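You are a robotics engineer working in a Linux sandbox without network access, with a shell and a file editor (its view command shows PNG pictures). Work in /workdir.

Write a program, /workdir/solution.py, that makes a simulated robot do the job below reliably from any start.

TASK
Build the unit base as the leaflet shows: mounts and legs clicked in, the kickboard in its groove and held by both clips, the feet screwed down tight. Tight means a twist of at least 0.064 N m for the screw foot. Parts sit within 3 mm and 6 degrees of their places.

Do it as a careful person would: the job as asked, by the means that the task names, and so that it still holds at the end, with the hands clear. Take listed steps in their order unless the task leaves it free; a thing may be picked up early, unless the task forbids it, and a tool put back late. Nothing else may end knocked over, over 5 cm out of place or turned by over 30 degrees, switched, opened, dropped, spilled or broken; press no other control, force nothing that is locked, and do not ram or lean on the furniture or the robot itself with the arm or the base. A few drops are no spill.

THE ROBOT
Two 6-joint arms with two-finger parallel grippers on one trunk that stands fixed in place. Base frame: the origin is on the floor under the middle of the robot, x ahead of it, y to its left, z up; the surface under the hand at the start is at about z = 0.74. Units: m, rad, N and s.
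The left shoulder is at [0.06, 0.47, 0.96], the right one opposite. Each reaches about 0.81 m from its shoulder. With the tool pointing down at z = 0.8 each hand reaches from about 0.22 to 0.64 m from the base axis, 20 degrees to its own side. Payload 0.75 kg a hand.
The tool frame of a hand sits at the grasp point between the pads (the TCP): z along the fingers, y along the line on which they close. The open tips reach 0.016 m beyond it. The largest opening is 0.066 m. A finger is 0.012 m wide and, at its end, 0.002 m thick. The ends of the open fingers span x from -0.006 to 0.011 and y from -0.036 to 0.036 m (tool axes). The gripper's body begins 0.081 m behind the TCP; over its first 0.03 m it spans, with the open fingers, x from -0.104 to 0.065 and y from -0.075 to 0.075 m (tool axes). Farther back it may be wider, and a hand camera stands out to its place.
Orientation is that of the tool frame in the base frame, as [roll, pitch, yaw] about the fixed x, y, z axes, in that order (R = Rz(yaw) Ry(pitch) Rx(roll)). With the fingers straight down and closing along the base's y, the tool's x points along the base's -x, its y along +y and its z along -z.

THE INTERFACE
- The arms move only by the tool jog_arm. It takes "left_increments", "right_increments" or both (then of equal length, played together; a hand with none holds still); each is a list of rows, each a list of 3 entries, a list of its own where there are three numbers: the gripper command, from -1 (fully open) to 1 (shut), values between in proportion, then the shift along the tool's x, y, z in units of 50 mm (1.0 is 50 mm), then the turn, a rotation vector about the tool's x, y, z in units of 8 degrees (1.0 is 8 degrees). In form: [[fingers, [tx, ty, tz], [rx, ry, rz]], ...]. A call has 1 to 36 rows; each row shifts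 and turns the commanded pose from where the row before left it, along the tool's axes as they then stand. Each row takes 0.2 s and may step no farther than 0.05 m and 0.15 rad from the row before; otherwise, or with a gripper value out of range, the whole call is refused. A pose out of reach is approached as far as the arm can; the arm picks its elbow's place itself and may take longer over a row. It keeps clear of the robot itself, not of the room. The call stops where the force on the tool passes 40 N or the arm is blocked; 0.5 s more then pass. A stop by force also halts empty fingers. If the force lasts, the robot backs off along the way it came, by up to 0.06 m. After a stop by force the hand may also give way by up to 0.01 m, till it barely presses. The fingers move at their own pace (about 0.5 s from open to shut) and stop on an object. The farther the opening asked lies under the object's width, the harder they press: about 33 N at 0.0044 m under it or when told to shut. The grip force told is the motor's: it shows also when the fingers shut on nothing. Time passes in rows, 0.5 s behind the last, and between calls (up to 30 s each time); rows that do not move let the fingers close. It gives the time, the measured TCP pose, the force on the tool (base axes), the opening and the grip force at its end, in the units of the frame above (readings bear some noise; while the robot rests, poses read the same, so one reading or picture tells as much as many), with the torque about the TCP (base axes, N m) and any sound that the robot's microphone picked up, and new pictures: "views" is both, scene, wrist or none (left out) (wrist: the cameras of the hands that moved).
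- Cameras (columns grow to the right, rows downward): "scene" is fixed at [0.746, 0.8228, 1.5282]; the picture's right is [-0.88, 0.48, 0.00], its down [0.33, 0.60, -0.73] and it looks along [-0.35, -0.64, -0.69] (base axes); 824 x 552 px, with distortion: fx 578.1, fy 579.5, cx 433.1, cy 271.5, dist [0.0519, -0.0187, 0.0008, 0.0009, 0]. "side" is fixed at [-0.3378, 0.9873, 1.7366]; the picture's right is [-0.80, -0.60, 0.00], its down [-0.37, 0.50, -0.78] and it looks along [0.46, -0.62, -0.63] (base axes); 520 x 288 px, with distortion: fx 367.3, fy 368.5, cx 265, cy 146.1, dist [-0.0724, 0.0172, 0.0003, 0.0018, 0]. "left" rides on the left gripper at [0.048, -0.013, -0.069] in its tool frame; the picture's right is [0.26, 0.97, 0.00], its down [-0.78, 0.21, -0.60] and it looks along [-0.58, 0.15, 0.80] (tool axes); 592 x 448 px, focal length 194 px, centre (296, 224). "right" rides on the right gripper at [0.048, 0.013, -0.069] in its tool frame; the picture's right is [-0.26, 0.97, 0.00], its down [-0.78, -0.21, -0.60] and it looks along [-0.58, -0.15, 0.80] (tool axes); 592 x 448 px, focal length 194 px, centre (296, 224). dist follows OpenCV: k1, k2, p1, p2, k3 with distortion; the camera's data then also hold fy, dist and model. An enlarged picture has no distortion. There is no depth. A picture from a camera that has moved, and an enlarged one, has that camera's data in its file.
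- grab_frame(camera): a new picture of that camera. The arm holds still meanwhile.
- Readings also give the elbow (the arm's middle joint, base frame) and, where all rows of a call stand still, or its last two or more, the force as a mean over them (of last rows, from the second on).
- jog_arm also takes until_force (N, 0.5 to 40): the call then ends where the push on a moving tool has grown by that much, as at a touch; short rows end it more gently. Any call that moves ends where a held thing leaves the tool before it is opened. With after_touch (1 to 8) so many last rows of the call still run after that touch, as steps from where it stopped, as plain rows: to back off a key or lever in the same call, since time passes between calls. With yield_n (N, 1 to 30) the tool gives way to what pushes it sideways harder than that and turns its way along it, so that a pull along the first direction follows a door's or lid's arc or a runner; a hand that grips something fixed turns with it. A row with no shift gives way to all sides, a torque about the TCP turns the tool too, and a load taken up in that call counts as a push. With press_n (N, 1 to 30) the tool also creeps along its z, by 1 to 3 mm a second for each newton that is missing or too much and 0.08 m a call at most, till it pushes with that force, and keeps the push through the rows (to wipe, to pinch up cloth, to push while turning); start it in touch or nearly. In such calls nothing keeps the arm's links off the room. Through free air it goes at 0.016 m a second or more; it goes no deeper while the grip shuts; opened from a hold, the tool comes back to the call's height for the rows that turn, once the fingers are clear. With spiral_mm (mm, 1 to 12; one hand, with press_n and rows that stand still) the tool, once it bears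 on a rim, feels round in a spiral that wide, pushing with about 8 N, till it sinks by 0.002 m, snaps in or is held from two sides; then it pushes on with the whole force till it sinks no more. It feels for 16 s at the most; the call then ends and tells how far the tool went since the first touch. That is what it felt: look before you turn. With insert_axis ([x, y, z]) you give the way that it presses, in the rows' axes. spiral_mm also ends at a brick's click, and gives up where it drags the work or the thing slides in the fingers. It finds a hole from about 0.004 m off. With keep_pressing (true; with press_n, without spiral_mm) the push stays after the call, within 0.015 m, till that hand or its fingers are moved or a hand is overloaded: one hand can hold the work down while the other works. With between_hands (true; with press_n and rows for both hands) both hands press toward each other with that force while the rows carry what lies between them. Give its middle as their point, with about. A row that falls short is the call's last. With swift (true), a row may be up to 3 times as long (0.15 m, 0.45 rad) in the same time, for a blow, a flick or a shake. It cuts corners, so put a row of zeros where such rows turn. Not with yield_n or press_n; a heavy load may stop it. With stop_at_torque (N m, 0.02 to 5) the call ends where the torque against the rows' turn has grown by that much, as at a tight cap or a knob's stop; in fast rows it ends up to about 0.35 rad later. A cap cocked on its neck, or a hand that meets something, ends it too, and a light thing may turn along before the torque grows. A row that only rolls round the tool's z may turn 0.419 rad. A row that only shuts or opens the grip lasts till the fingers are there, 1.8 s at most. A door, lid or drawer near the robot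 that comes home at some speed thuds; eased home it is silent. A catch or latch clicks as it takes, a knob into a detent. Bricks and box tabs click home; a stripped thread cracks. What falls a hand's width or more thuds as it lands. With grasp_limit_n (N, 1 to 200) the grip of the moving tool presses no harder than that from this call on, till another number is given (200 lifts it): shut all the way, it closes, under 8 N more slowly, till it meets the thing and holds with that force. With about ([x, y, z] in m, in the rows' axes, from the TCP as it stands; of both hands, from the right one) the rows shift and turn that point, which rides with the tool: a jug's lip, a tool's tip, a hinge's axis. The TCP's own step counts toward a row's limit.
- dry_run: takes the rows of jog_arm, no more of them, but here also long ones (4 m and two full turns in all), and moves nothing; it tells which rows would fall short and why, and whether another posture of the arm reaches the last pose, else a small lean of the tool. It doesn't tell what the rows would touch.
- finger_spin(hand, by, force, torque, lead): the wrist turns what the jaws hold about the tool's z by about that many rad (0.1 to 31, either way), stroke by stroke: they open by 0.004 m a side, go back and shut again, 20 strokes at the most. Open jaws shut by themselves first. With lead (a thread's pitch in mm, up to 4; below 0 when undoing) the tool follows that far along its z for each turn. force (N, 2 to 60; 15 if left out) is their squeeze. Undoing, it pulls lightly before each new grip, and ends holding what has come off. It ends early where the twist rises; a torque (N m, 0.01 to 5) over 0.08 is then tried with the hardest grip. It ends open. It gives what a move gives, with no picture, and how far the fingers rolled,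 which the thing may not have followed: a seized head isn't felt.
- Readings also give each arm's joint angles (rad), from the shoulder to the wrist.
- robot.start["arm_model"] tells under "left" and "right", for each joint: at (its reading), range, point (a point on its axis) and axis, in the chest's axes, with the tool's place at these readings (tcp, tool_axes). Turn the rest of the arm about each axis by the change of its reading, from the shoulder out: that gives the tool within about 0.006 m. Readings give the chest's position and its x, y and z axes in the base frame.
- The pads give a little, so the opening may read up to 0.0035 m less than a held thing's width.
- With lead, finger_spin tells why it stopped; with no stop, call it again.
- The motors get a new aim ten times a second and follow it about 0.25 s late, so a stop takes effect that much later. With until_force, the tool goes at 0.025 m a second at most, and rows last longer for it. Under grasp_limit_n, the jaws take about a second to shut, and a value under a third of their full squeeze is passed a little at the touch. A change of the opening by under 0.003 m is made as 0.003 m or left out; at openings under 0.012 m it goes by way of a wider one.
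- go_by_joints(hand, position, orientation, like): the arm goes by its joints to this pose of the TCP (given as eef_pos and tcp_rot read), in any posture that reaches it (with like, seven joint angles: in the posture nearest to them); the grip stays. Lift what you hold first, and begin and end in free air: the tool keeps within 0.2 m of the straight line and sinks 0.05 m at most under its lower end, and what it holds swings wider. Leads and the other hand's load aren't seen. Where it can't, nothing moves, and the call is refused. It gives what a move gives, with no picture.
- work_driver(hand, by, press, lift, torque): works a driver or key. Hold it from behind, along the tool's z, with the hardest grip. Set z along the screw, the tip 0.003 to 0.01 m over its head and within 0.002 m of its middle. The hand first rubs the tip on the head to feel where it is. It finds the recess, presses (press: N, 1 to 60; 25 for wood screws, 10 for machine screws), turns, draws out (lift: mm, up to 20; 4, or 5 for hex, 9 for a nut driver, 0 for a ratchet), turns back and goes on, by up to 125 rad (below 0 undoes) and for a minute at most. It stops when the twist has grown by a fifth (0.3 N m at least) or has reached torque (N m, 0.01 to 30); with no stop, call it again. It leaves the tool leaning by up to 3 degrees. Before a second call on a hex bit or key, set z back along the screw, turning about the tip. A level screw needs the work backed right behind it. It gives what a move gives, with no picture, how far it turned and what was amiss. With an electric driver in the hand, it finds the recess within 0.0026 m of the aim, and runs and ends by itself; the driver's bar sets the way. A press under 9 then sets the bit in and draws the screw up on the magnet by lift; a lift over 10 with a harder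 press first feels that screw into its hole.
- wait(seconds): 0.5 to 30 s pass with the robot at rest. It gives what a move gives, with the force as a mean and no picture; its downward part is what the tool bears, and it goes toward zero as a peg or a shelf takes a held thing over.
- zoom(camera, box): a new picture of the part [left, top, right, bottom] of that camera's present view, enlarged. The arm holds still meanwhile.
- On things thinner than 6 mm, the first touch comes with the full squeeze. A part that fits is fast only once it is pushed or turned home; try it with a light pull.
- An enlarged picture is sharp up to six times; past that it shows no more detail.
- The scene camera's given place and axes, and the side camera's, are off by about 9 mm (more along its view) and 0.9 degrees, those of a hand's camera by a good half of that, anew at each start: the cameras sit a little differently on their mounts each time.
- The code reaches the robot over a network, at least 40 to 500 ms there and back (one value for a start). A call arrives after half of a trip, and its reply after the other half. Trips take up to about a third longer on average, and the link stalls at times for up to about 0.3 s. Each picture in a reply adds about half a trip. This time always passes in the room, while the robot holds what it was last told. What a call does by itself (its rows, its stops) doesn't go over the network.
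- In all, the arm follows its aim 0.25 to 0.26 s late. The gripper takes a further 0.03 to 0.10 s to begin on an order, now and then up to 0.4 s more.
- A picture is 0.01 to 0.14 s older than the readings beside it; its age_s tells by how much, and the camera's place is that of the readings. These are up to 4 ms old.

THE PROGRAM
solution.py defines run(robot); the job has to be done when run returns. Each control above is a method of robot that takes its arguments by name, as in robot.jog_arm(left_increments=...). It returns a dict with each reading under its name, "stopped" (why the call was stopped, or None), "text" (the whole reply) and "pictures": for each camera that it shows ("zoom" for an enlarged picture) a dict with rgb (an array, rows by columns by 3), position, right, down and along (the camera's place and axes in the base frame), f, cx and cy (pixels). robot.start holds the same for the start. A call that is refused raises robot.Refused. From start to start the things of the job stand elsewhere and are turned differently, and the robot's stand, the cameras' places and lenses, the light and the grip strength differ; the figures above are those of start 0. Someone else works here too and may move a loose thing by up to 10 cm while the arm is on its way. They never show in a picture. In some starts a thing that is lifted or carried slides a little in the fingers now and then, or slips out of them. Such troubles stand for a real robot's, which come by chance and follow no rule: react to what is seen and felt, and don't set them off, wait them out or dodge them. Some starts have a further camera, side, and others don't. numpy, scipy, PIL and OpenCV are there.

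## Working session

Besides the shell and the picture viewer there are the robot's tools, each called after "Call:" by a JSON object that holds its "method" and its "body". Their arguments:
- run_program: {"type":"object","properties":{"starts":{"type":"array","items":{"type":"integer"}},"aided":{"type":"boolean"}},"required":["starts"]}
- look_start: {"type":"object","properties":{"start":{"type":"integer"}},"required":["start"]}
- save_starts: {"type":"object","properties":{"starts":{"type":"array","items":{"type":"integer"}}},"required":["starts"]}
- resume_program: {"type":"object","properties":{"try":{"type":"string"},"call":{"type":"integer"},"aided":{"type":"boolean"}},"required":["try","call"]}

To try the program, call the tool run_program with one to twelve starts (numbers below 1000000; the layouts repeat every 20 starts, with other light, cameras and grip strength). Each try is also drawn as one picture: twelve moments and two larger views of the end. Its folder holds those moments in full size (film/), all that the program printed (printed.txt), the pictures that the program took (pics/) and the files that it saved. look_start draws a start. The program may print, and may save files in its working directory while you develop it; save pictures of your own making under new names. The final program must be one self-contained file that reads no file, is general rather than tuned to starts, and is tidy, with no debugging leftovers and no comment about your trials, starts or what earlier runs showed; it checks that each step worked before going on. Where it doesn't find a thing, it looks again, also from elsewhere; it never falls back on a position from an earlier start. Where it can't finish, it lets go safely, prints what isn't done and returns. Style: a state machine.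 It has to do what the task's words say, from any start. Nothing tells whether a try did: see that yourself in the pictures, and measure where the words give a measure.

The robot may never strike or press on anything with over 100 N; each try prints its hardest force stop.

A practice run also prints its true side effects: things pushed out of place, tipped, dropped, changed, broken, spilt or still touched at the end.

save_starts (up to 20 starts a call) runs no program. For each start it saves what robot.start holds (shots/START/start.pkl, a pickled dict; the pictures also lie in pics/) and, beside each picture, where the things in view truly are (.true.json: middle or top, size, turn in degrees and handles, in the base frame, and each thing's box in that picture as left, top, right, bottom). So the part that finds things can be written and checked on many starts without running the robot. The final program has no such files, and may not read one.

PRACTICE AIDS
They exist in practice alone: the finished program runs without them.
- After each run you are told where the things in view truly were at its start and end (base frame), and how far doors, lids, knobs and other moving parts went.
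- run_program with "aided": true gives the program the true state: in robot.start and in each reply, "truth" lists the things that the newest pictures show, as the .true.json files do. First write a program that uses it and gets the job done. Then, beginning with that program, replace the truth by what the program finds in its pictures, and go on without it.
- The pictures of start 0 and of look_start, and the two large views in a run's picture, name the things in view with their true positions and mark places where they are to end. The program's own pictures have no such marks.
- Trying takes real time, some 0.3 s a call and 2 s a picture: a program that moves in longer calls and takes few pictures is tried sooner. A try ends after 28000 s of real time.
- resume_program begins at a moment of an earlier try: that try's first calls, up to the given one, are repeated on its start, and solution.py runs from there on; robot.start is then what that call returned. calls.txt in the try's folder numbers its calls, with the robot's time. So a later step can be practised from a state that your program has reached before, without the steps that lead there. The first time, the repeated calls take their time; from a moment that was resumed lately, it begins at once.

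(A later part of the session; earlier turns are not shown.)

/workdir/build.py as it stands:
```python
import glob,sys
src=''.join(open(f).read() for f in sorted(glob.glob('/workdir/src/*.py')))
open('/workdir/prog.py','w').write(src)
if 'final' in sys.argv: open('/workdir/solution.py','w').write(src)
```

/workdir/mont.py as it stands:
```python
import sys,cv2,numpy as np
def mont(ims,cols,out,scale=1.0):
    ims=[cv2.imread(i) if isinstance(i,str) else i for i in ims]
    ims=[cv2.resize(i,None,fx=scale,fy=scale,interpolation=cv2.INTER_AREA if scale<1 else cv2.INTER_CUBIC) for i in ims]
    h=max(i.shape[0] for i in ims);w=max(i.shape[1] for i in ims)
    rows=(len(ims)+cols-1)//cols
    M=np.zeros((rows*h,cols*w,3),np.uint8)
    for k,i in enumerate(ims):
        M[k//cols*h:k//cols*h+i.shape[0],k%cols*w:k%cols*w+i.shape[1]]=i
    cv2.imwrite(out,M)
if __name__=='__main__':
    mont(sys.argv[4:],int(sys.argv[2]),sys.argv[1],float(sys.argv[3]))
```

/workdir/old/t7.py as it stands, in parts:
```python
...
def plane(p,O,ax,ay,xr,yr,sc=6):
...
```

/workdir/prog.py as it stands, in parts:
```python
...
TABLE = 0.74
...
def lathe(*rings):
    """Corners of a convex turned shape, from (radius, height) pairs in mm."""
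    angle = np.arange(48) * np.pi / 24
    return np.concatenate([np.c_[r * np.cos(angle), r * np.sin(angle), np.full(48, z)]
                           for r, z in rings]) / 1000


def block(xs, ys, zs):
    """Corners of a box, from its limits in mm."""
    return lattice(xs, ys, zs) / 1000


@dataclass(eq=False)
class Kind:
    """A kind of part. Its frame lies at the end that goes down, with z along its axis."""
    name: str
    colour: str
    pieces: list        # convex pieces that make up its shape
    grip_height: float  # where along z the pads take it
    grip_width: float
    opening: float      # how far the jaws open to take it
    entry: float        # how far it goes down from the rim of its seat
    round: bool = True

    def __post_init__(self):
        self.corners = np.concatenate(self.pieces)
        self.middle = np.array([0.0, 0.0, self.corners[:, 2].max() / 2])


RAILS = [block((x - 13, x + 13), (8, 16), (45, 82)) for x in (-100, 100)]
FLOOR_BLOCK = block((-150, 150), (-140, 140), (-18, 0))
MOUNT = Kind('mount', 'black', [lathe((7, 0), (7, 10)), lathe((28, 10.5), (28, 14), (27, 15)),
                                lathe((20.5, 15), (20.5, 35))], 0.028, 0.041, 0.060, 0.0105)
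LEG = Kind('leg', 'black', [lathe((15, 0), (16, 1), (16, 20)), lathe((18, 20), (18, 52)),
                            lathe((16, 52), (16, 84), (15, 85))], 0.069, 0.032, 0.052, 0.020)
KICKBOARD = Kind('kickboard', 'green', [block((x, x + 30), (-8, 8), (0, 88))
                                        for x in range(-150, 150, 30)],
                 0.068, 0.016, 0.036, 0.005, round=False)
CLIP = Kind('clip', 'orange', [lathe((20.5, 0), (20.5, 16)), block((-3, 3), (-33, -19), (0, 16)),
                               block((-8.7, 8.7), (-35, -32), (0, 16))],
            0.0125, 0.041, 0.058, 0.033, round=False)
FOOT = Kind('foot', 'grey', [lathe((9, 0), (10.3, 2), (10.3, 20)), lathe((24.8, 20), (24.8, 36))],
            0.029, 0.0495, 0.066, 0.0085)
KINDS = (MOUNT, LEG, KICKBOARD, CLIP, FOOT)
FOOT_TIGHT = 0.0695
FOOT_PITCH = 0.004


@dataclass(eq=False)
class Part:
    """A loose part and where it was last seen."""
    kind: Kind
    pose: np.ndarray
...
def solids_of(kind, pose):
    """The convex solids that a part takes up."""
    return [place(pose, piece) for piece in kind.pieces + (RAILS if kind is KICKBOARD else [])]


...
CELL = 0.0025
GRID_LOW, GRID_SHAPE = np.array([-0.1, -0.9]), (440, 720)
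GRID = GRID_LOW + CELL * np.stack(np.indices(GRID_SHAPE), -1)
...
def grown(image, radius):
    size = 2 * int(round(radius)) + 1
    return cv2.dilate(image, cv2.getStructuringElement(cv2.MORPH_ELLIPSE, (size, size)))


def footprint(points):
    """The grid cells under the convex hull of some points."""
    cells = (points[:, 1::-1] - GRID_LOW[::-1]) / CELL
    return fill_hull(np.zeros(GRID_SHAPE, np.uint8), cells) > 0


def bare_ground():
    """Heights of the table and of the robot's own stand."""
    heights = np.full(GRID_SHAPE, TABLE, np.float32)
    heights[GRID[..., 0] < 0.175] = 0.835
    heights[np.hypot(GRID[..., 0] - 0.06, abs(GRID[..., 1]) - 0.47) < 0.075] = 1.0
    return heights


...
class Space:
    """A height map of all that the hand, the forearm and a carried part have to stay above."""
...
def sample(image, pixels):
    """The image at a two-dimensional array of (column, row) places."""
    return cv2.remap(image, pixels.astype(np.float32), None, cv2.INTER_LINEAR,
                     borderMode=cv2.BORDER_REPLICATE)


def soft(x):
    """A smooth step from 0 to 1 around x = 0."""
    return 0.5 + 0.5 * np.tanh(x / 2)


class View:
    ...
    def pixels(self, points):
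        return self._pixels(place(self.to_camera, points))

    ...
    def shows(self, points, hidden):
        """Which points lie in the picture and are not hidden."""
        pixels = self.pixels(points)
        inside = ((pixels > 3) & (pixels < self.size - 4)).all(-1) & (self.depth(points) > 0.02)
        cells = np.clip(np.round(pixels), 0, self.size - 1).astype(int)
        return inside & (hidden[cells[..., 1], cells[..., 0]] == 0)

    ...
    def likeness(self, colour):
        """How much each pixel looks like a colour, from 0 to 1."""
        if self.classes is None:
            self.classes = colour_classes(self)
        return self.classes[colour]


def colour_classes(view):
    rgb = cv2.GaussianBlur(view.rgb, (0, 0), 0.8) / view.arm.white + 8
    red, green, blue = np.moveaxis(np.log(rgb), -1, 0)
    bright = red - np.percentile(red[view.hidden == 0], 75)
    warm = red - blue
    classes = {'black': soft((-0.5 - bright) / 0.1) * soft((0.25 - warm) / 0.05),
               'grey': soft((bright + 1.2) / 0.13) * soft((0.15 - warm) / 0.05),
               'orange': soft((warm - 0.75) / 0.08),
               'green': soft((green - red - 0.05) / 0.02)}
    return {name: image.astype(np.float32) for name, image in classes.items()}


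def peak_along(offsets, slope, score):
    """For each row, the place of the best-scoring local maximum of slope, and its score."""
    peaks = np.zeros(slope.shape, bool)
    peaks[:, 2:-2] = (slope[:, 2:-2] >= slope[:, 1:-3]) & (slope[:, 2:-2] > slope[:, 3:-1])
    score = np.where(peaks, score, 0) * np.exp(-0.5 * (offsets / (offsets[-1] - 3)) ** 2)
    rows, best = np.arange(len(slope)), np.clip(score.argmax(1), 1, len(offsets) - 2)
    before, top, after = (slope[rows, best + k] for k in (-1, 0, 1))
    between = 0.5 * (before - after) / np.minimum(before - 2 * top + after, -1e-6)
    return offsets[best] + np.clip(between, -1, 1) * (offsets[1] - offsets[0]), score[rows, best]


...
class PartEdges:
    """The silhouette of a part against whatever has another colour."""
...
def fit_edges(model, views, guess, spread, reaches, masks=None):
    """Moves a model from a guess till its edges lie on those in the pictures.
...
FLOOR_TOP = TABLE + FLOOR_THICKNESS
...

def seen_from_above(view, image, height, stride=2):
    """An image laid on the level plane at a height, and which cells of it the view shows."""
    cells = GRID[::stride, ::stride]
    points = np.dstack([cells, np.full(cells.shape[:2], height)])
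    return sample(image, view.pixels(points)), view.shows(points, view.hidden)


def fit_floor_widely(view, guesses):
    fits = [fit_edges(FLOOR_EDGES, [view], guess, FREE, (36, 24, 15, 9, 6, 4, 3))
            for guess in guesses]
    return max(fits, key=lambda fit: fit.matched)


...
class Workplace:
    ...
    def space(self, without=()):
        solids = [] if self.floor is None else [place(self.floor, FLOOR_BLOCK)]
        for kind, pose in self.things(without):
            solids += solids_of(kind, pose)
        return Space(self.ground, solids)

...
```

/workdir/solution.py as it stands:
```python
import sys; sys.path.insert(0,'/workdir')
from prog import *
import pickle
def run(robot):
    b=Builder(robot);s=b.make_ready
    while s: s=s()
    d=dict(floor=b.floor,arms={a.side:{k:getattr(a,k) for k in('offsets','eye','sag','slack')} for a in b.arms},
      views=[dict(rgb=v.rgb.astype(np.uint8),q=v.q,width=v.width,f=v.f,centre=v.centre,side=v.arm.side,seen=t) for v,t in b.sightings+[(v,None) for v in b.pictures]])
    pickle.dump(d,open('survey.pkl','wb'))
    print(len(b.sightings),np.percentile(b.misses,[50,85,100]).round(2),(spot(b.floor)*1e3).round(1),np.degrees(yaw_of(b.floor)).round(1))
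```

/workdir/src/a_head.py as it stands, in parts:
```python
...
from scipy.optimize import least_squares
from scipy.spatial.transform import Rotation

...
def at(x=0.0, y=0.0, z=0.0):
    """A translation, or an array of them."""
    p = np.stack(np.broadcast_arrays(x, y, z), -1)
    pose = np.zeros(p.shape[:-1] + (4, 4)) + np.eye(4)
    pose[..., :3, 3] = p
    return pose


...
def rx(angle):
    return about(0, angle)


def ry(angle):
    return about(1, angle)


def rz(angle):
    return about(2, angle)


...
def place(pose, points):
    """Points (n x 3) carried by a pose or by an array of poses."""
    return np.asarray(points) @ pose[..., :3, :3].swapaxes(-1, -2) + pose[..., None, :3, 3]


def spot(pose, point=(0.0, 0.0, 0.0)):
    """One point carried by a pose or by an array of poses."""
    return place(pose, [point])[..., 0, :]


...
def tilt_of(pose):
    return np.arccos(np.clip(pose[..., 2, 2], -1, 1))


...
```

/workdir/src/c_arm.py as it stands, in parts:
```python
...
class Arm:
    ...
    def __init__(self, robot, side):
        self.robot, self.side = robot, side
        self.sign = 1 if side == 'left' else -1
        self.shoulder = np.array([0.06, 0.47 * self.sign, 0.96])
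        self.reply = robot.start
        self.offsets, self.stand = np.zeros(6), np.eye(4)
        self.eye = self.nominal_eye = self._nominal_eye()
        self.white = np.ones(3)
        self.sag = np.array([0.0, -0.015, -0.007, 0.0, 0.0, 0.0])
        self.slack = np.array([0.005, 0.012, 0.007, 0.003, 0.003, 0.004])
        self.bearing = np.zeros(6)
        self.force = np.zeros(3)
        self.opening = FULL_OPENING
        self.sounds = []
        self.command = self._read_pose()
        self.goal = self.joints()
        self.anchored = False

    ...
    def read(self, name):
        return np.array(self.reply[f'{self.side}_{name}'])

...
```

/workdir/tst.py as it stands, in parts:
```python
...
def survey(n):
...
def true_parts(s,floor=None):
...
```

View /workdir/v/a.png

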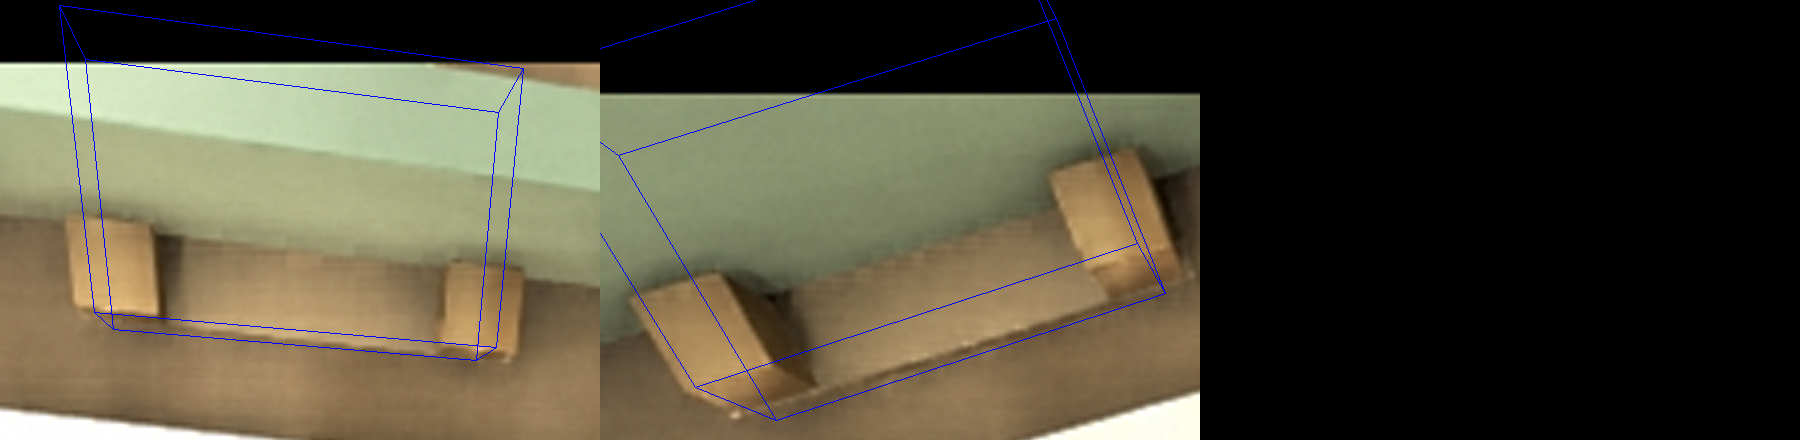

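```bash
cd /workdir; export OMP_NUM_THREADS=1 OPENBLAS_NUM_THREADS=1
python3 - <<'E'
p='src/a_head.py';s=open(p).read()
s=s.replace("from scipy.spatial.transform","from scipy.spatial import ConvexHull\nfrom scipy.spatial.transform")
open(p,'w').write(s)
p='src/b_parts.py';s=open(p).read()
i=s.index('@dataclass(eq=False)\nclass Kind');j=s.index('KINDS = ')
s=s[:i]+'''@dataclass(eq=False)
class Kind:
    """A kind of part. Its frame lies at the end that goes down, with z along its axis."""
    name: str
    colour: str
    pieces: list        # convex pieces that make up its shape
    tilts: tuple        # the tilts (degrees) at which it can rest on a level top
    grip_height: float  # where along z the pads take it
    grip_width: float
    opening: float      # how far the jaws open to take it
    entry: float        # how far it goes down from the rim of its seat
    round: bool = True

    def __post_init__(self):
        self.corners = np.concatenate(self.pieces)
        self.middle = np.array([0.0, 0.0, self.corners[:, 2].max() / 2])
        self.flip = at(*self.middle) @ ry(np.pi) @ at(*-self.middle)

    def resting(self, tilt, yaw):
        """The pose in which it rests on the plane z = 0, with its middle over the origin."""
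        pose = rz(yaw) @ rx(np.radians(tilt)) @ at(*-self.middle)
        return at(z=-place(pose, self.corners)[:, 2].min()) @ pose


RAILS = [block((x - 13, x + 13), (8, 16), (45, 82)) for x in (-100, 100)]
KICKBOARD_STAND = block((-65, 65), (-31, 31), (-5, 27))
FLOOR_BLOCK = block((-150, 150), (-140, 140), (-18, 0))
HOLDER = block((-76, 76), (-76, 76), (0, 17))
MOUNT = Kind('mount', 'black', [lathe((7, 0), (7, 10)), lathe((28, 10.5), (28, 14), (27, 15)),
                                lathe((20.5, 15), (20.5, 35))],
             (0, 27, 109, 180), 0.028, 0.041, 0.060, 0.0105)
LEG = Kind('leg', 'black', [lathe((15, 0), (16, 1), (16, 20)), lathe((18, 20), (18, 52)),
                            lathe((16, 52), (16, 84), (15, 85))],
           (0, 90), 0.069, 0.032, 0.052, 0.020)
KICKBOARD = Kind('kickboard', 'green',
                 [block((x, x + 30), (-8, 8), (0, 88)) for x in range(-150, 150, 30)],
                 (0, 90), 0.068, 0.016, 0.036, 0.005, round=False)
CLIP = Kind('clip', 'orange', [lathe((20.5, 0), (20.5, 16)), block((-3, 3), (-33, -19), (0, 16)),
                               block((-8.7, 8.7), (-35, -32), (0, 16))],
            (0,), 0.0125, 0.041, 0.058, 0.033, round=False)
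FOOT = Kind('foot', 'grey', [lathe((9, 0), (10.3, 2), (10.3, 20)), lathe((24.8, 20), (24.8, 36))],
            (0, 52, 90, 180), 0.029, 0.0495, 0.066, 0.0085)
'''+s[j:]
open(p,'w').write(s)
p='src/c_arm.py';s=open(p).read()
s=s.replace("        self.white = np.ones(3)\n","        self.wood, self.white = np.zeros(3), 0.0\n")
open(p,'w').write(s)
p='src/e_view.py';s=open(p).read()
i=s.index('def colour_classes');j=s.index('def peak_along')
s=s[:i]+'''def shades(view):
    return np.log(cv2.GaussianBlur(view.rgb, (0, 0), 0.8) + 8)


def learn_colours(arm, views, floor):
    """Notes how the table's wood and the white floor board look to an arm's camera."""
    wood, white = [], []
    for view in views:
        top = view.cover([place(floor, FLOOR_BLOCK)]) > 0
        near = view.cover([place(floor, FLOOR_BLOCK * [1.6, 1.6, 1])]) > 0
        colours = shades(view)
        white.append(colours[top & (view.hidden == 0)])
        wood.append(colours[near & ~top & (view.hidden == 0)])
    wood, white = np.concatenate(wood), np.median(np.concatenate(white), 0)
    arm.wood = np.median(wood[(wood - white) @ [1, 0, -1] > 0.25], 0)
    arm.white = white[0] - arm.wood[0]


def colour_classes(view):
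    """The likeness to each colour, judged against the table's wood."""
    red, green, blue = np.moveaxis(shades(view) - view.arm.wood.astype(np.float32), -1, 0)
    warm = red - blue
    greenish = soft((0.37 * warm - (red - green) - 0.06) / 0.012) * soft((red + 1.1) / 0.1)
    dull = soft((0.25 * np.maximum(-0.9 - red, 0) - 0.2 - warm) / 0.04) * (1 - greenish)
    white = soft((red - 0.7 * float(view.arm.white) + 0.03) / 0.03)
    orange = soft((warm - 0.2) / 0.04)
    return {'black': dull * soft((-0.4 - red) / 0.08),
            'grey': dull * soft((red + 0.65) / 0.1) * (1 - white),
            'orange': orange,
            'green': greenish,
            'pale': dull * soft((red + 0.4) / 0.1),
            'white': dull * white,
            'wood': (1 - dull - greenish) * (1 - orange)}


'''+s[j:]
open(p,'w').write(s)
E
cat > src/f_find.py <<'E'


# ---------------------------------------------------------------------------- finding things

VOXEL = 2 * CELL
LEVELS = TABLE + VOXEL * (np.arange(36) + 0.5)
COLOURS = ('black', 'grey', 'orange', 'green', 'pale')


def carve(views, floor):
    """How surely each voxel over the table is filled with each colour, or is bare."""
    votes = np.zeros((len(LEVELS), *GRID[::2, ::2].shape[:2], len(COLOURS) + 1), np.float32)
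    for view in views:
        board = view.likeness('white') * view.cover([place(floor, FLOOR_BLOCK)])
        image = np.dstack([view.likeness(colour) * (1 - board) for colour in COLOURS]
                          + [view.likeness('wood') + board]) * (1 - view.hidden[..., None])
        for level, height in enumerate(LEVELS):
            points = level_points(height)
            distance = norm(points - spot(view.camera), axis=-1)
            weight = view.shows(points, view.hidden) * np.minimum(0.3 / distance, 1) ** 4
            votes[level] += sample(image, view.pixels(points)) * weight[..., None]
    bare, other = votes[..., -1], votes[..., :4].sum(-1)
    filled = {colour: votes[..., k] / (0.7 * votes[..., k] + 0.3 * np.maximum(other, votes[..., 4])
                                       + 2 * bare + 0.15) for k, colour in enumerate(COLOURS)}
    return filled | {'bare': bare / (votes.sum(-1) + 0.02)}


def fine(cells):
    """A map of voxel columns on the finer grid."""
    return cells.repeat(2, 0).repeat(2, 1)


def find_table(filled):
    """The grid cells of the table top, as far as it was seen."""
    wood = cv2.morphologyEx(np.uint8(filled['bare'][0] > 0.6), cv2.MORPH_OPEN, np.ones((9, 9)))
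    return footprint(GRID[fine(wood) > 0])


def find_leaflet(filled, table):
    """Heights of large pale things that stand on the table."""
    pale = (filled['pale'] > 0.5) & ndimage.binary_erosion(table[::2, ::2], iterations=4)
    base = cv2.morphologyEx(np.uint8(pale[0]), cv2.MORPH_OPEN, np.ones((15, 15)))
    tops = (pale * LEVELS[:, None, None]).max(0) * grown(base, 2)
    return grown(fine(tops).astype(np.float32), 3) + 0.01


def find_holders(views):
    """The wooden blocks that hold mounts and feet; they are a little lighter than the table."""
    total, count = 0.0, 1e-3
    for view in views:
        bright = shades(view)[..., 2] - view.arm.wood[2]
        seen, shown = seen_from_above(view, np.dstack([bright, view.likeness('wood')]), 0.7565)
        distance = norm(level_points(TABLE) - spot(view.camera), axis=-1)
        weight = shown * (seen[..., 1] > 0.8) * (distance < 0.45)
        total, count = total + weight * seen[..., 0], count + weight
    wood = np.float32(count > 1.5)
    cells = VOXEL * (np.stack(np.indices((57, 57)), -1) - 28)
    yaws, scores = np.radians(np.arange(0, 90, 5)), []
    for yaw in yaws:
        local, sides = cells @ rz(yaw)[:2, :2], []
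        for along, out in ((X, Y), (X, -Y), (Y, X), (Y, -X)):
            means = []
            for middle in (0.066, 0.086):
                strip = np.float32((abs(local @ along[:2]) < 0.07)
                                   & (abs(local @ out[:2] - middle) < 0.008))
                means.append(cv2.filter2D(np.float32(total / count * wood), -1, strip)
                             / (cv2.filter2D(wood, -1, strip) + 8))
            sides.append(np.clip(means[0] - means[1], -0.3, 0.3))
        scores.append((np.mean(sides, 0) + np.min(sides, 0)) / 2)
    best = np.max(scores, 0)
    peaks = np.argwhere((best > 0.1) & (best == ndimage.maximum_filter(best, 55)))
    return [place(at(*GRID[2 * row, 2 * column], TABLE)
                  @ rz(yaws[np.argmax(scores, 0)[row, column]]), HOLDER) for row, column in peaks]


def voxels_of(points):
    """Level, row and column of the voxels that hold some points."""
    cells = np.round((points - [*GRID_LOW, LEVELS[0]]) / VOXEL).astype(int)[..., [2, 0, 1]]
    return np.clip(cells, 0, [len(LEVELS) - 1, GRID_SHAPE[0] // 2 - 1, GRID_SHAPE[1] // 2 - 1])


def probes_of(kind):
    """Points within a part, and points in a shell around it."""
    low, high = kind.corners.min(0) - 0.012, kind.corners.max(0) + 0.012
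    points = np.random.default_rng(0).uniform(low, high, (4000, 3))
    planes = [ConvexHull(piece).equations for piece in kind.pieces]
    outside = np.min([(points @ plane[:, :3].T + plane[:, 3]).max(1) for plane in planes], 0)
    return points[outside < 0][:200], points[(outside > 0.004) & (outside < 0.011)][:200]


def proposals(kind, filled, allowed):
    """Resting poses that fit the filled voxels, and how well each does."""
    places = GRID[::2, ::2][allowed[::2, ::2] & (filled[2:7].max(0) > 0.45)]
    places = np.concatenate([np.c_[places, np.full(len(places), z)] for z in (0.743, FLOOR_TOP)])
    inner, shell = probes_of(kind)
    poses, scores = [], []
    for tilt in kind.tilts:
        turns = 1 if kind.round and tilt % 180 == 0 else 72 if kind is KICKBOARD else 18
        for yaw in np.arange(turns) * 2 * np.pi / turns:
            pose = kind.resting(tilt, yaw)
            inside, around = (filled[tuple(voxels_of(places[:, None] + place(pose, points)).T)]
                              for points in (inner, shell))
            poses.append(at(*places.T) @ pose)
            scores.append(inside.mean(0) - 0.8 * around.mean(0))
    return np.concatenate(poses), np.concatenate(scores)


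def masks_for(kind, pose, views, others):
    """For each view, the pixels in which other things hide a part or look like it."""
    masks = []
    for view in views:
        distance = norm(spot(pose, kind.middle) - spot(view.camera))
        cover = view.cover(solid for other, where in others for solid in solids_of(other, where)
                           if other.colour == kind.colour
                           or norm(solid.mean(0) - spot(view.camera)) < distance)
        masks.append(view.hidden | grown(cover, 1 + 0.006 * view.f))
    return masks


def fit_part(kind, guesses, views, others, reaches=(7, 4, 2.5, 1.5), spread=(0.008, 0.15)):
    """The best fit of a part from several guesses."""
    masks = masks_for(kind, guesses[0], views, others)
    fits = [fit_edges(PartEdges(kind), views, guess, np.repeat(spread, 3), reaches, masks)
            for guess in guesses]
    return max(fits, key=lambda fit: fit.matched * fit.share)


def turn_rails(pose, views):
    """The kickboard's pose, turned so that its rails lie on the side where dark is seen."""
    def darkness(pose):
        faces = place(pose, block((-108, -92, 92, 108), [15], (52, 64, 76)))
        return np.median([0] + [sample(view.likeness('black'), view.pixels(faces)[None]).mean()
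                                for view in views if view.shows(faces, view.hidden).mean() > 0.4
                                and spot(inv(pose) @ view.camera)[1] > 0.04])
    return max(pose, pose @ rz(np.pi), key=darkness)


def find_parts(views, filled, allowed, seated):
    """All loose parts. The best-fitting proposal is checked against the edges, then the next."""
    options = []
    for kind in KINDS:
        poses, scores = proposals(kind, filled[kind.colour], allowed)
        options += [(score, kind, pose) for pose, score in zip(poses, scores) if score > 0.2]
    options.sort(key=lambda option: -option[0])
    middles = np.array([spot(pose, kind.middle) for _, kind, pose in options]).reshape(-1, 3)
    colours = np.array([kind.colour for _, kind, _ in options])
    found, unexplained = [], np.ones(len(options), bool)

    def near(kind, pose):
        local = place(inv(pose), middles)
        beyond = local - np.clip(local, kind.corners.min(0), kind.corners.max(0))
        return (norm(beyond, axis=1) < 0.011) & (colours == kind.colour)

    for kind, pose in seated:
        unexplained &= ~near(kind, pose)
    while unexplained.any():
        first = unexplained.argmax()
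        group = np.flatnonzero(unexplained & near(*options[first][1:]))
        close = sorted(views, key=lambda view: norm(spot(view.camera) - middles[first]))
        close = [view for view in close if view.shows(middles[[first]], view.hidden)[0]][:6]
        fits = []
        for kind in {options[k][1] for k in group}:
            guesses = [options[k][2] for k in group if options[k][1] is kind]
            fits.append((fit_part(kind, unlike(kind, guesses), close, seated + found), kind))
        fit, kind = max(fits, key=lambda pair: pair[0].matched * pair[0].share)
        print('%s %.2f'%(kind.name,options[first][0]),fit.matched,round(fit.share,2),(middles[first]*1e3).round()) if DEBUG else None
        if fit.share > 0.45 and fit.matched > 50:
            found.append((kind, turn_rails(fit.pose, views) if kind is KICKBOARD else fit.pose))
            unexplained &= ~near(kind, fit.pose)
        unexplained[group] = False
    return [Part(kind, pose) for kind, pose in found]


def unlike(kind, poses):
    """The first few poses that differ clearly from each other; a leg also end for end."""
    chosen = []
    for pose in poses[:300]:
        axis = 2 if kind.round else 1
        if all(pose[:3, axis] @ other[:3, axis] < 0.85 for other in chosen):
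            chosen += [pose, pose @ kind.flip] if kind is LEG else [pose]
    return chosen[:6]
DEBUG=False
E
python3 - <<'E'
p='/workdir/src/e_view.py';s=open(p).read()
i=s.index('def seen_from_above');j=s.index('def fit_floor_widely')
s=s[:i]+'''def level_points(height):
    """Every other grid cell, at a height."""
    cells = GRID[::2, ::2]
    return np.dstack([cells, np.full(cells.shape[:2], height)])


def seen_from_above(view, image, height):
    """An image laid on the level plane at a height, and which cells of it the view shows."""
    points = level_points(height)
    return sample(image, view.pixels(points)), view.shows(points, view.hidden)


'''+s[j:]
open(p,'w').write(s)
E
python3 build.py
cat > dev/det.py <<'E'
import sys; sys.path.insert(0,'/workdir')
from tst import *
import prog
from mont import mont
def compare(parts,P):
    out=[];used=set()
    for k,p,t in P:
        c=[(norm(spot(q.pose,k.middle)-spot(p,k.middle)),i) for i,q in enumerate(parts) if q.kind is k]
        if not c or min(c)[0]>0.02: out.append('MISS %s %s'%(k.name,(spot(p)*1e3).round()));continue
        d,i=min(c);used.add(i);q=parts[i].pose;ax=2 if k.round else 1
        a=np.degrees(np.arccos(np.clip(q[:3,ax]@p[:3,ax],-1,1)))
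        if k is FOOT and t>5:a=abs(np.degrees(tilt_of(q))-t)
        if d>0.004 or a>8: out.append('%s off %.1fmm %.0fdeg %s'%(k.name,d*1e3,a,(spot(p)*1e3).round()))
    out+=['EXTRA %s %s'%(q.kind.name,(spot(q.pose)*1e3).round()) for i,q in enumerate(parts) if i not in used]
    return out
if __name__=='__main__':
  prog.DEBUG=len(sys.argv)==2
  for s in map(int,sys.argv[1:]):
    b,vs,_=survey(s);t0=time.time()
    for a in b.arms:learn_colours(a,[v for v in vs if v.arm is a and v.seen is not None],b.floor)
    V=vs[-20:];F=carve(V,b.floor);t1=time.time()
    table=find_table(F);G=np.maximum(bare_ground(),find_leaflet(F,table));H=find_holders(vs);t2=time.time()
    parts=find_parts(V,F,table&(G<0.8),[])
    print(s,'%.1f %.1f %.1fs'%(t1-t0,t2-t1,time.time()-t2),len(H),compare(parts,true_parts(s,b.floor)))
    b.ground=Space(G,H).heights;b.parts=parts
    h=b.space().heights;im=cv2.applyColorMap(np.uint8(np.clip((h-0.73)*1400,0,255)),cv2.COLORMAP_TURBO);im[~table]//=2
    cv2.imwrite(f'v/h{s}.png',im[90:400,80:680][::-1,::-1])
E
python3 dev/det.py 112
```

```text
foot 0.69 341 0.83 [ 365. -400.  768.]
foot 0.66 400 0.87 [ 285. -285.  776.]
foot 0.65 240 0.82 [ 580. -300.  761.]
mount 0.65 337 0.94 [550. 450. 768.]
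mount 0.64 407 0.93 [460. 535. 768.]
mount 0.63 368 0.9 [460. 440. 768.]
foot 0.61 220 0.83 [ 600. -210.  768.]
mount 0.60 282 0.84 [670. 355. 762.]
leg 0.57 396 0.91 [500. -90. 761.]
leg 0.56 375 0.89 [ 590. -130.  761.]
leg 0.54 598 0.92 [285. -85. 761.]
leg 0.54 564 0.96 [ 330. -130.  761.]
kickboard 0.48 787 0.83 [420. 335. 787.]
clip 0.46 356 0.92 [330. 425. 751.]
foot 0.43 117 0.28 [265. -80. 768.]
leg 0.41 57 0.28 [ 215. -235.  777.]
foot 0.39 40 0.32 [465. 740. 761.]
clip 0.38 407 0.86 [295. 525. 751.]
foot 0.38 118 0.25 [ 310. -125.  768.]
foot 0.37 62 0.37 [210. 645. 783.]
foot 0.37 104 0.29 [ 350. -140.  768.]
foot 0.36 129 0.31 [305. -85. 768.]
foot 0.36 97 0.35 [ 580. -150.  761.]
foot 0.36 60 0.39 [ 220. -270.  783.]
foot 0.35 72 0.27 [725. 225. 776.]
foot 0.34 71 0.37 [290. 740. 776.]
foot 0.34 90 0.33 [ 220. -145.  783.]
foot 0.33 58 0.28 [ 580. -110.  761.]
foot 0.32 28 0.49 [415. 735. 783.]
foot 0.32 0 0.0 [ 600. -310.  783.]
foot 0.31 51 0.17 [780. 270. 768.]
foot 0.31 64 0.44 [345. 735. 783.]
foot 0.31 56 0.36 [210. 605. 768.]
foot 0.31 58 0.24 [705. 110. 761.]
foot 0.30 67 0.28 [ 480. -100.  768.]
foot 0.30 97 0.23 [215. -80. 783.]
foot 0.30 67 0.31 [ 215. -320.  783.]
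foot 0.30 56 0.4 [750. 740. 783.]
foot 0.30 61 0.42 [705. 745. 783.]
foot 0.30 75 0.31 [505. 740. 761.]
foot 0.29 79 0.29 [210. 560. 768.]
leg 0.29 58 0.24 [ 215. -185.  783.]
foot 0.29 87 0.24 [210. -30. 783.]
foot 0.28 76 0.36 [500. -70. 761.]
kickboard 0.28 22 0.05 [425. 355. 802.]
foot 0.27 55 0.44 [265. 735. 761.]
foot 0.27 57 0.23 [ 690. -135.  761.]
foot 0.27 41 0.31 [210. 685. 768.]
foot 0.27 87 0.37 [565. 750. 776.]
foot 0.26 46 0.5 [375. 750. 768.]
foot 0.26 74 0.33 [210. 520. 768.]
leg 0.26 0 0.0 [465. 470. 800.]
foot 0.26 84 0.38 [ 910. -330.  776.]
foot 0.26 95 0.38 [895. 405. 776.]
foot 0.25 102 0.38 [895. 465. 776.]
foot 0.25 90 0.38 [ 905. -290.  776.]
foot 0.25 50 0.38 [ 775. -540.  783.]
foot 0.24 89 0.37 [ 905. -235.  776.]
foot 0.24 88 0.37 [895. 520. 776.]
kickboard 0.24 44 0.07 [440. 315. 787.]
foot 0.24 64 0.4 [ 910. -370.  761.]
foot 0.24 41 0.65 [225. 745. 761.]
foot 0.24 36 0.13 [760. 110. 783.]
foot 0.24 53 0.4 [ 905. -470.  776.]
foot 0.24 72 0.35 [ 905. -160.  776.]
foot 0.24 78 0.35 [890. 360. 776.]
foot 0.23 52 0.53 [475. 530. 768.]
foot 0.22 68 0.33 [ 920. -200.  761.]
foot 0.21 20 0.39 [790. 750. 768.]
foot 0.21 29 0.17 [645. 750. 783.]
foot 0.21 65 0.47 [ 910. -430.  761.]
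foot 0.21 73 0.32 [890. 315. 776.]
leg 0.21 0 0.0 [660. 360. 800.]
foot 0.21 52 0.14 [435. 450. 768.]
leg 0.21 0 0.0 [ 480. -110.  800.]
foot 0.21 51 0.18 [760. 240. 776.]
leg 0.20 39 0.16 [ 595. -190.  761.]
mount 0.20 0 0.0 [320. 330. 783.]
foot 0.20 44 0.42 [ 845. -520.  776.]
112 8.2 1.7 15.0s 8 ['MISS foot [ 374. -409.  740.]', 'EXTRA foot [ 370. -409.  795.]', 'EXTRA foot [475. 546. 784.]', 'EXTRA foot [ 919. -412.  748.]']
```

```bash
cd /workdir; export OMP_NUM_THREADS=1 OPENBLAS_NUM_THREADS=1
python3 - <<'E'
p='/workdir/src/f_find.py';s=open(p).read()
s=s.replace('''def fit_part(kind, guesses, views, others, reaches=(7, 4, 2.5, 1.5), spread=(0.008, 0.15)):
    """The best fit of a part from several guesses."""
    masks = masks_for(kind, guesses[0], views, others)
    fits = [fit_edges(PartEdges(kind), views, guess, np.repeat(spread, 3), reaches, masks)
            for guess in guesses]
    return max(fits, key=lambda fit: fit.matched * fit.share)
''','''def fit_part(kind, guess, views, others, spread=(0.008, 0.15), reaches=(7, 4, 2.5, 1.5)):
    return fit_edges(PartEdges(kind), views, guess, np.repeat(spread, 3), reaches,
                     masks_for(kind, guess, views, others))


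def merit(kind, fit, support):
    """How good a fit of a resting part is; zero if it is unsure or floats over its support."""
    corners = place(fit.pose, kind.corners)
    floats = corners[:, 2].min() > support[footprint(corners)].max(initial=TABLE) + 0.008
    if floats or fit.share < 0.62 or fit.matched < 60:
        return 0.0
    return fit.matched * fit.share * (1.3 if kind is FOOT and tilt_of(fit.pose) < 1.2 else 1.0)
''')
i=s.index('def find_parts');j=s.index('def unlike')
s=s[:i]+'''def find_parts(views, filled, allowed, support, seated, wanted):
    """The wanted loose parts. The likeliest place is checked against the edges, then the next."""
    options = []
    for kind in set(wanted):
        poses, scores = proposals(kind, filled[kind.colour], allowed)
        options += [(score, kind, pose) for pose, score in zip(poses, scores) if score > 0.2]
    options.sort(key=lambda option: -option[0])
    middles = np.array([spot(pose, kind.middle) for _, kind, pose in options]).reshape(-1, 3)
    colours = np.array([kind.colour for _, kind, _ in options])
    found, wanted, unexplained = [], list(wanted), np.ones(len(options), bool)

    def near(kind, pose):
        local = place(inv(pose), middles)
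        beyond = local - np.clip(local, kind.corners.min(0), kind.corners.max(0))
        return norm(beyond, axis=1) < 0.011

    for kind, pose in seated:
        unexplained &= ~near(kind, pose)
    while wanted and unexplained.any():
        first = unexplained.argmax()
        group = np.flatnonzero(unexplained & near(*options[first][1:]) & (colours == colours[first]))
        unexplained[group] = False
        close = sorted(views, key=lambda view: norm(spot(view.camera) - middles[first]))
        close = [view for view in close if view.shows(middles[[first]], view.hidden)[0]][:6]
        fits = [(kind, fit_part(kind, guess, close, seated + found)) for kind in set(wanted)
                for guess in unlike(kind, [options[k][2] for k in group if options[k][1] is kind])]
        fits = [(merit(kind, fit, support), kind, fit.pose) for kind, fit in fits]
        best, kind, pose = max(fits, key=lambda fit: fit[0], default=(0, None, None))
        if best > 0:
            found.append((kind, turn_rails(pose, views) if kind is KICKBOARD else pose))
            wanted.remove(kind)
            unexplained &= ~near(kind, pose)
    return [Part(kind, pose) for kind, pose in found]


'''+s[j:]
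s=s.replace("DEBUG=False\n","")
s=s.replace('''def find_holders(views):
    """The wooden blocks that hold mounts and feet; they are a little lighter than the table."""''','''def find_holders(views, allowed):
    """The wooden blocks that hold mounts and feet; they are a little lighter than the table."""''')
s=s.replace("    best = np.max(scores, 0)\n","    best = np.max(scores, 0) * (cv2.blur(wood, (27, 27)) > 0.6) * allowed[::2, ::2]\n")
s=s.replace("for row, column in peaks]\n","for row, column in peaks]\n",1).replace("    peaks = np.argwhere((best > 0.1) & (best == ndimage.maximum_filter(best, 55)))\n","    peaks = np.argwhere((best > 0.1) & (best == ndimage.maximum_filter(best, 55)))\n    print(best[best == ndimage.maximum_filter(best, 55)][best[best == ndimage.maximum_filter(best, 55)]>0.02])\n")
open(p,'w').write(s)
p='/workdir/dev/det.py';s=open(p).read()
s=s.replace("H=find_holders(vs)","H=find_holders(vs,table)").replace("find_parts(V,F,table&(G<0.8),[])","find_parts(V,F,table&(G<0.8),Space(G,H+[place(b.floor,FLOOR_BLOCK)]).heights,[],[s.kind for s in b.seats])")
open(p,'w').write(s)
E
python3 build.py
python3 dev/det.py 0 101 102 106 109 110 > /tmp/a & python3 dev/det.py 111 112 113 114 118 119 > /tmp/b; wait; cat /tmp/a /tmp/b; python3 mont.py v/a.png 3 1 v/h{0,101,102,106,109,110,111,112,113,114,118,119}.png
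```

```text
[0.12 0.1  0.3  0.3  0.3  0.08 0.18 0.05 0.08]
0 8.6 2.0 10.0s 6 ['MISS clip [389. 459. 740.]']
[0.11 0.09 0.1  0.14 0.07 0.3  0.3  0.3  0.3  0.3  0.3  0.08 0.27 0.08 0.05]
101 8.3 1.7 14.5s 9 ['foot off 9.1mm 42deg [ 640. -214.  739.]', 'mount off 7.6mm 18deg [515. 565. 739.]', 'MISS foot [ 297. -313.  739.]']
[0.08 0.11 0.08 0.3  0.3  0.3  0.09 0.3  0.3  0.24 0.12 0.09 0.06]
102 8.4 1.7 16.8s 8 ['leg off 1.5mm 180deg [ 318. -246.  739.]', 'MISS foot [ 285. -484.  740.]', 'foot off 6.4mm 38deg [ 469. -557.  740.]', 'MISS foot [ 305. -336.  740.]']
[0.13 0.12 0.14 0.12 0.3  0.3  0.26 0.04 0.05]
106 9.2 1.9 17.3s 7 ['MISS leg [ 211. -171.  739.]', 'MISS foot [ 383. -531.  740.]']
[0.09 0.09 0.08 0.3  0.3  0.06 0.26]
109 9.1 2.0 10.0s 3 ['clip off 4.9mm 2deg [329. 513. 740.]', 'mount off 5.0mm 1deg [484. 577. 740.]', 'leg off 1.2mm 89deg [ 522. -152.  758.]', 'mount off 4.5mm 1deg [705. 455. 740.]', 'leg off 1.3mm 90deg [ 564. -106.  758.]']
[0.06 0.12 0.1  0.07 0.3  0.3  0.2  0.07 0.07]
110 9.6 2.0 10.1s 4 ['MISS clip [336. 424. 740.]']
[0.04 0.09 0.08 0.05 0.3  0.3  0.3  0.3  0.3  0.3  0.26 0.05]
111 8.6 2.0 10.3s 7 []
[0.08 0.07 0.07 0.3  0.3  0.3  0.3  0.1  0.18]
112 8.4 1.8 15.0s 6 ['MISS foot [ 374. -409.  740.]']
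[0.05 0.04 0.11 0.13 0.3  0.3  0.3  0.3  0.3  0.05 0.25 0.06]
113 8.4 1.7 14.9s 8 ['foot off 4.2mm 1deg [ 664. -397.  740.]', 'MISS foot [ 271. -327.  740.]']
[0.04 0.07 0.13 0.06 0.3  0.3  0.3  0.3  0.3  0.25 0.06 0.05 0.05]
114 9.3 2.0 15.5s 7 ['MISS foot [ 295. -284.  740.]']
[0.05 0.07 0.11 0.05 0.3  0.3  0.3  0.3  0.3  0.3  0.24 0.1 ]
118 9.3 1.9 16.9s 9 ['MISS foot [ 330. -486.  739.]']
[0.06 0.08 0.07 0.09 0.3  0.3  0.3  0.3  0.11 0.2  0.07 0.05]
119 9.4 1.9 10.2s 6 []
```

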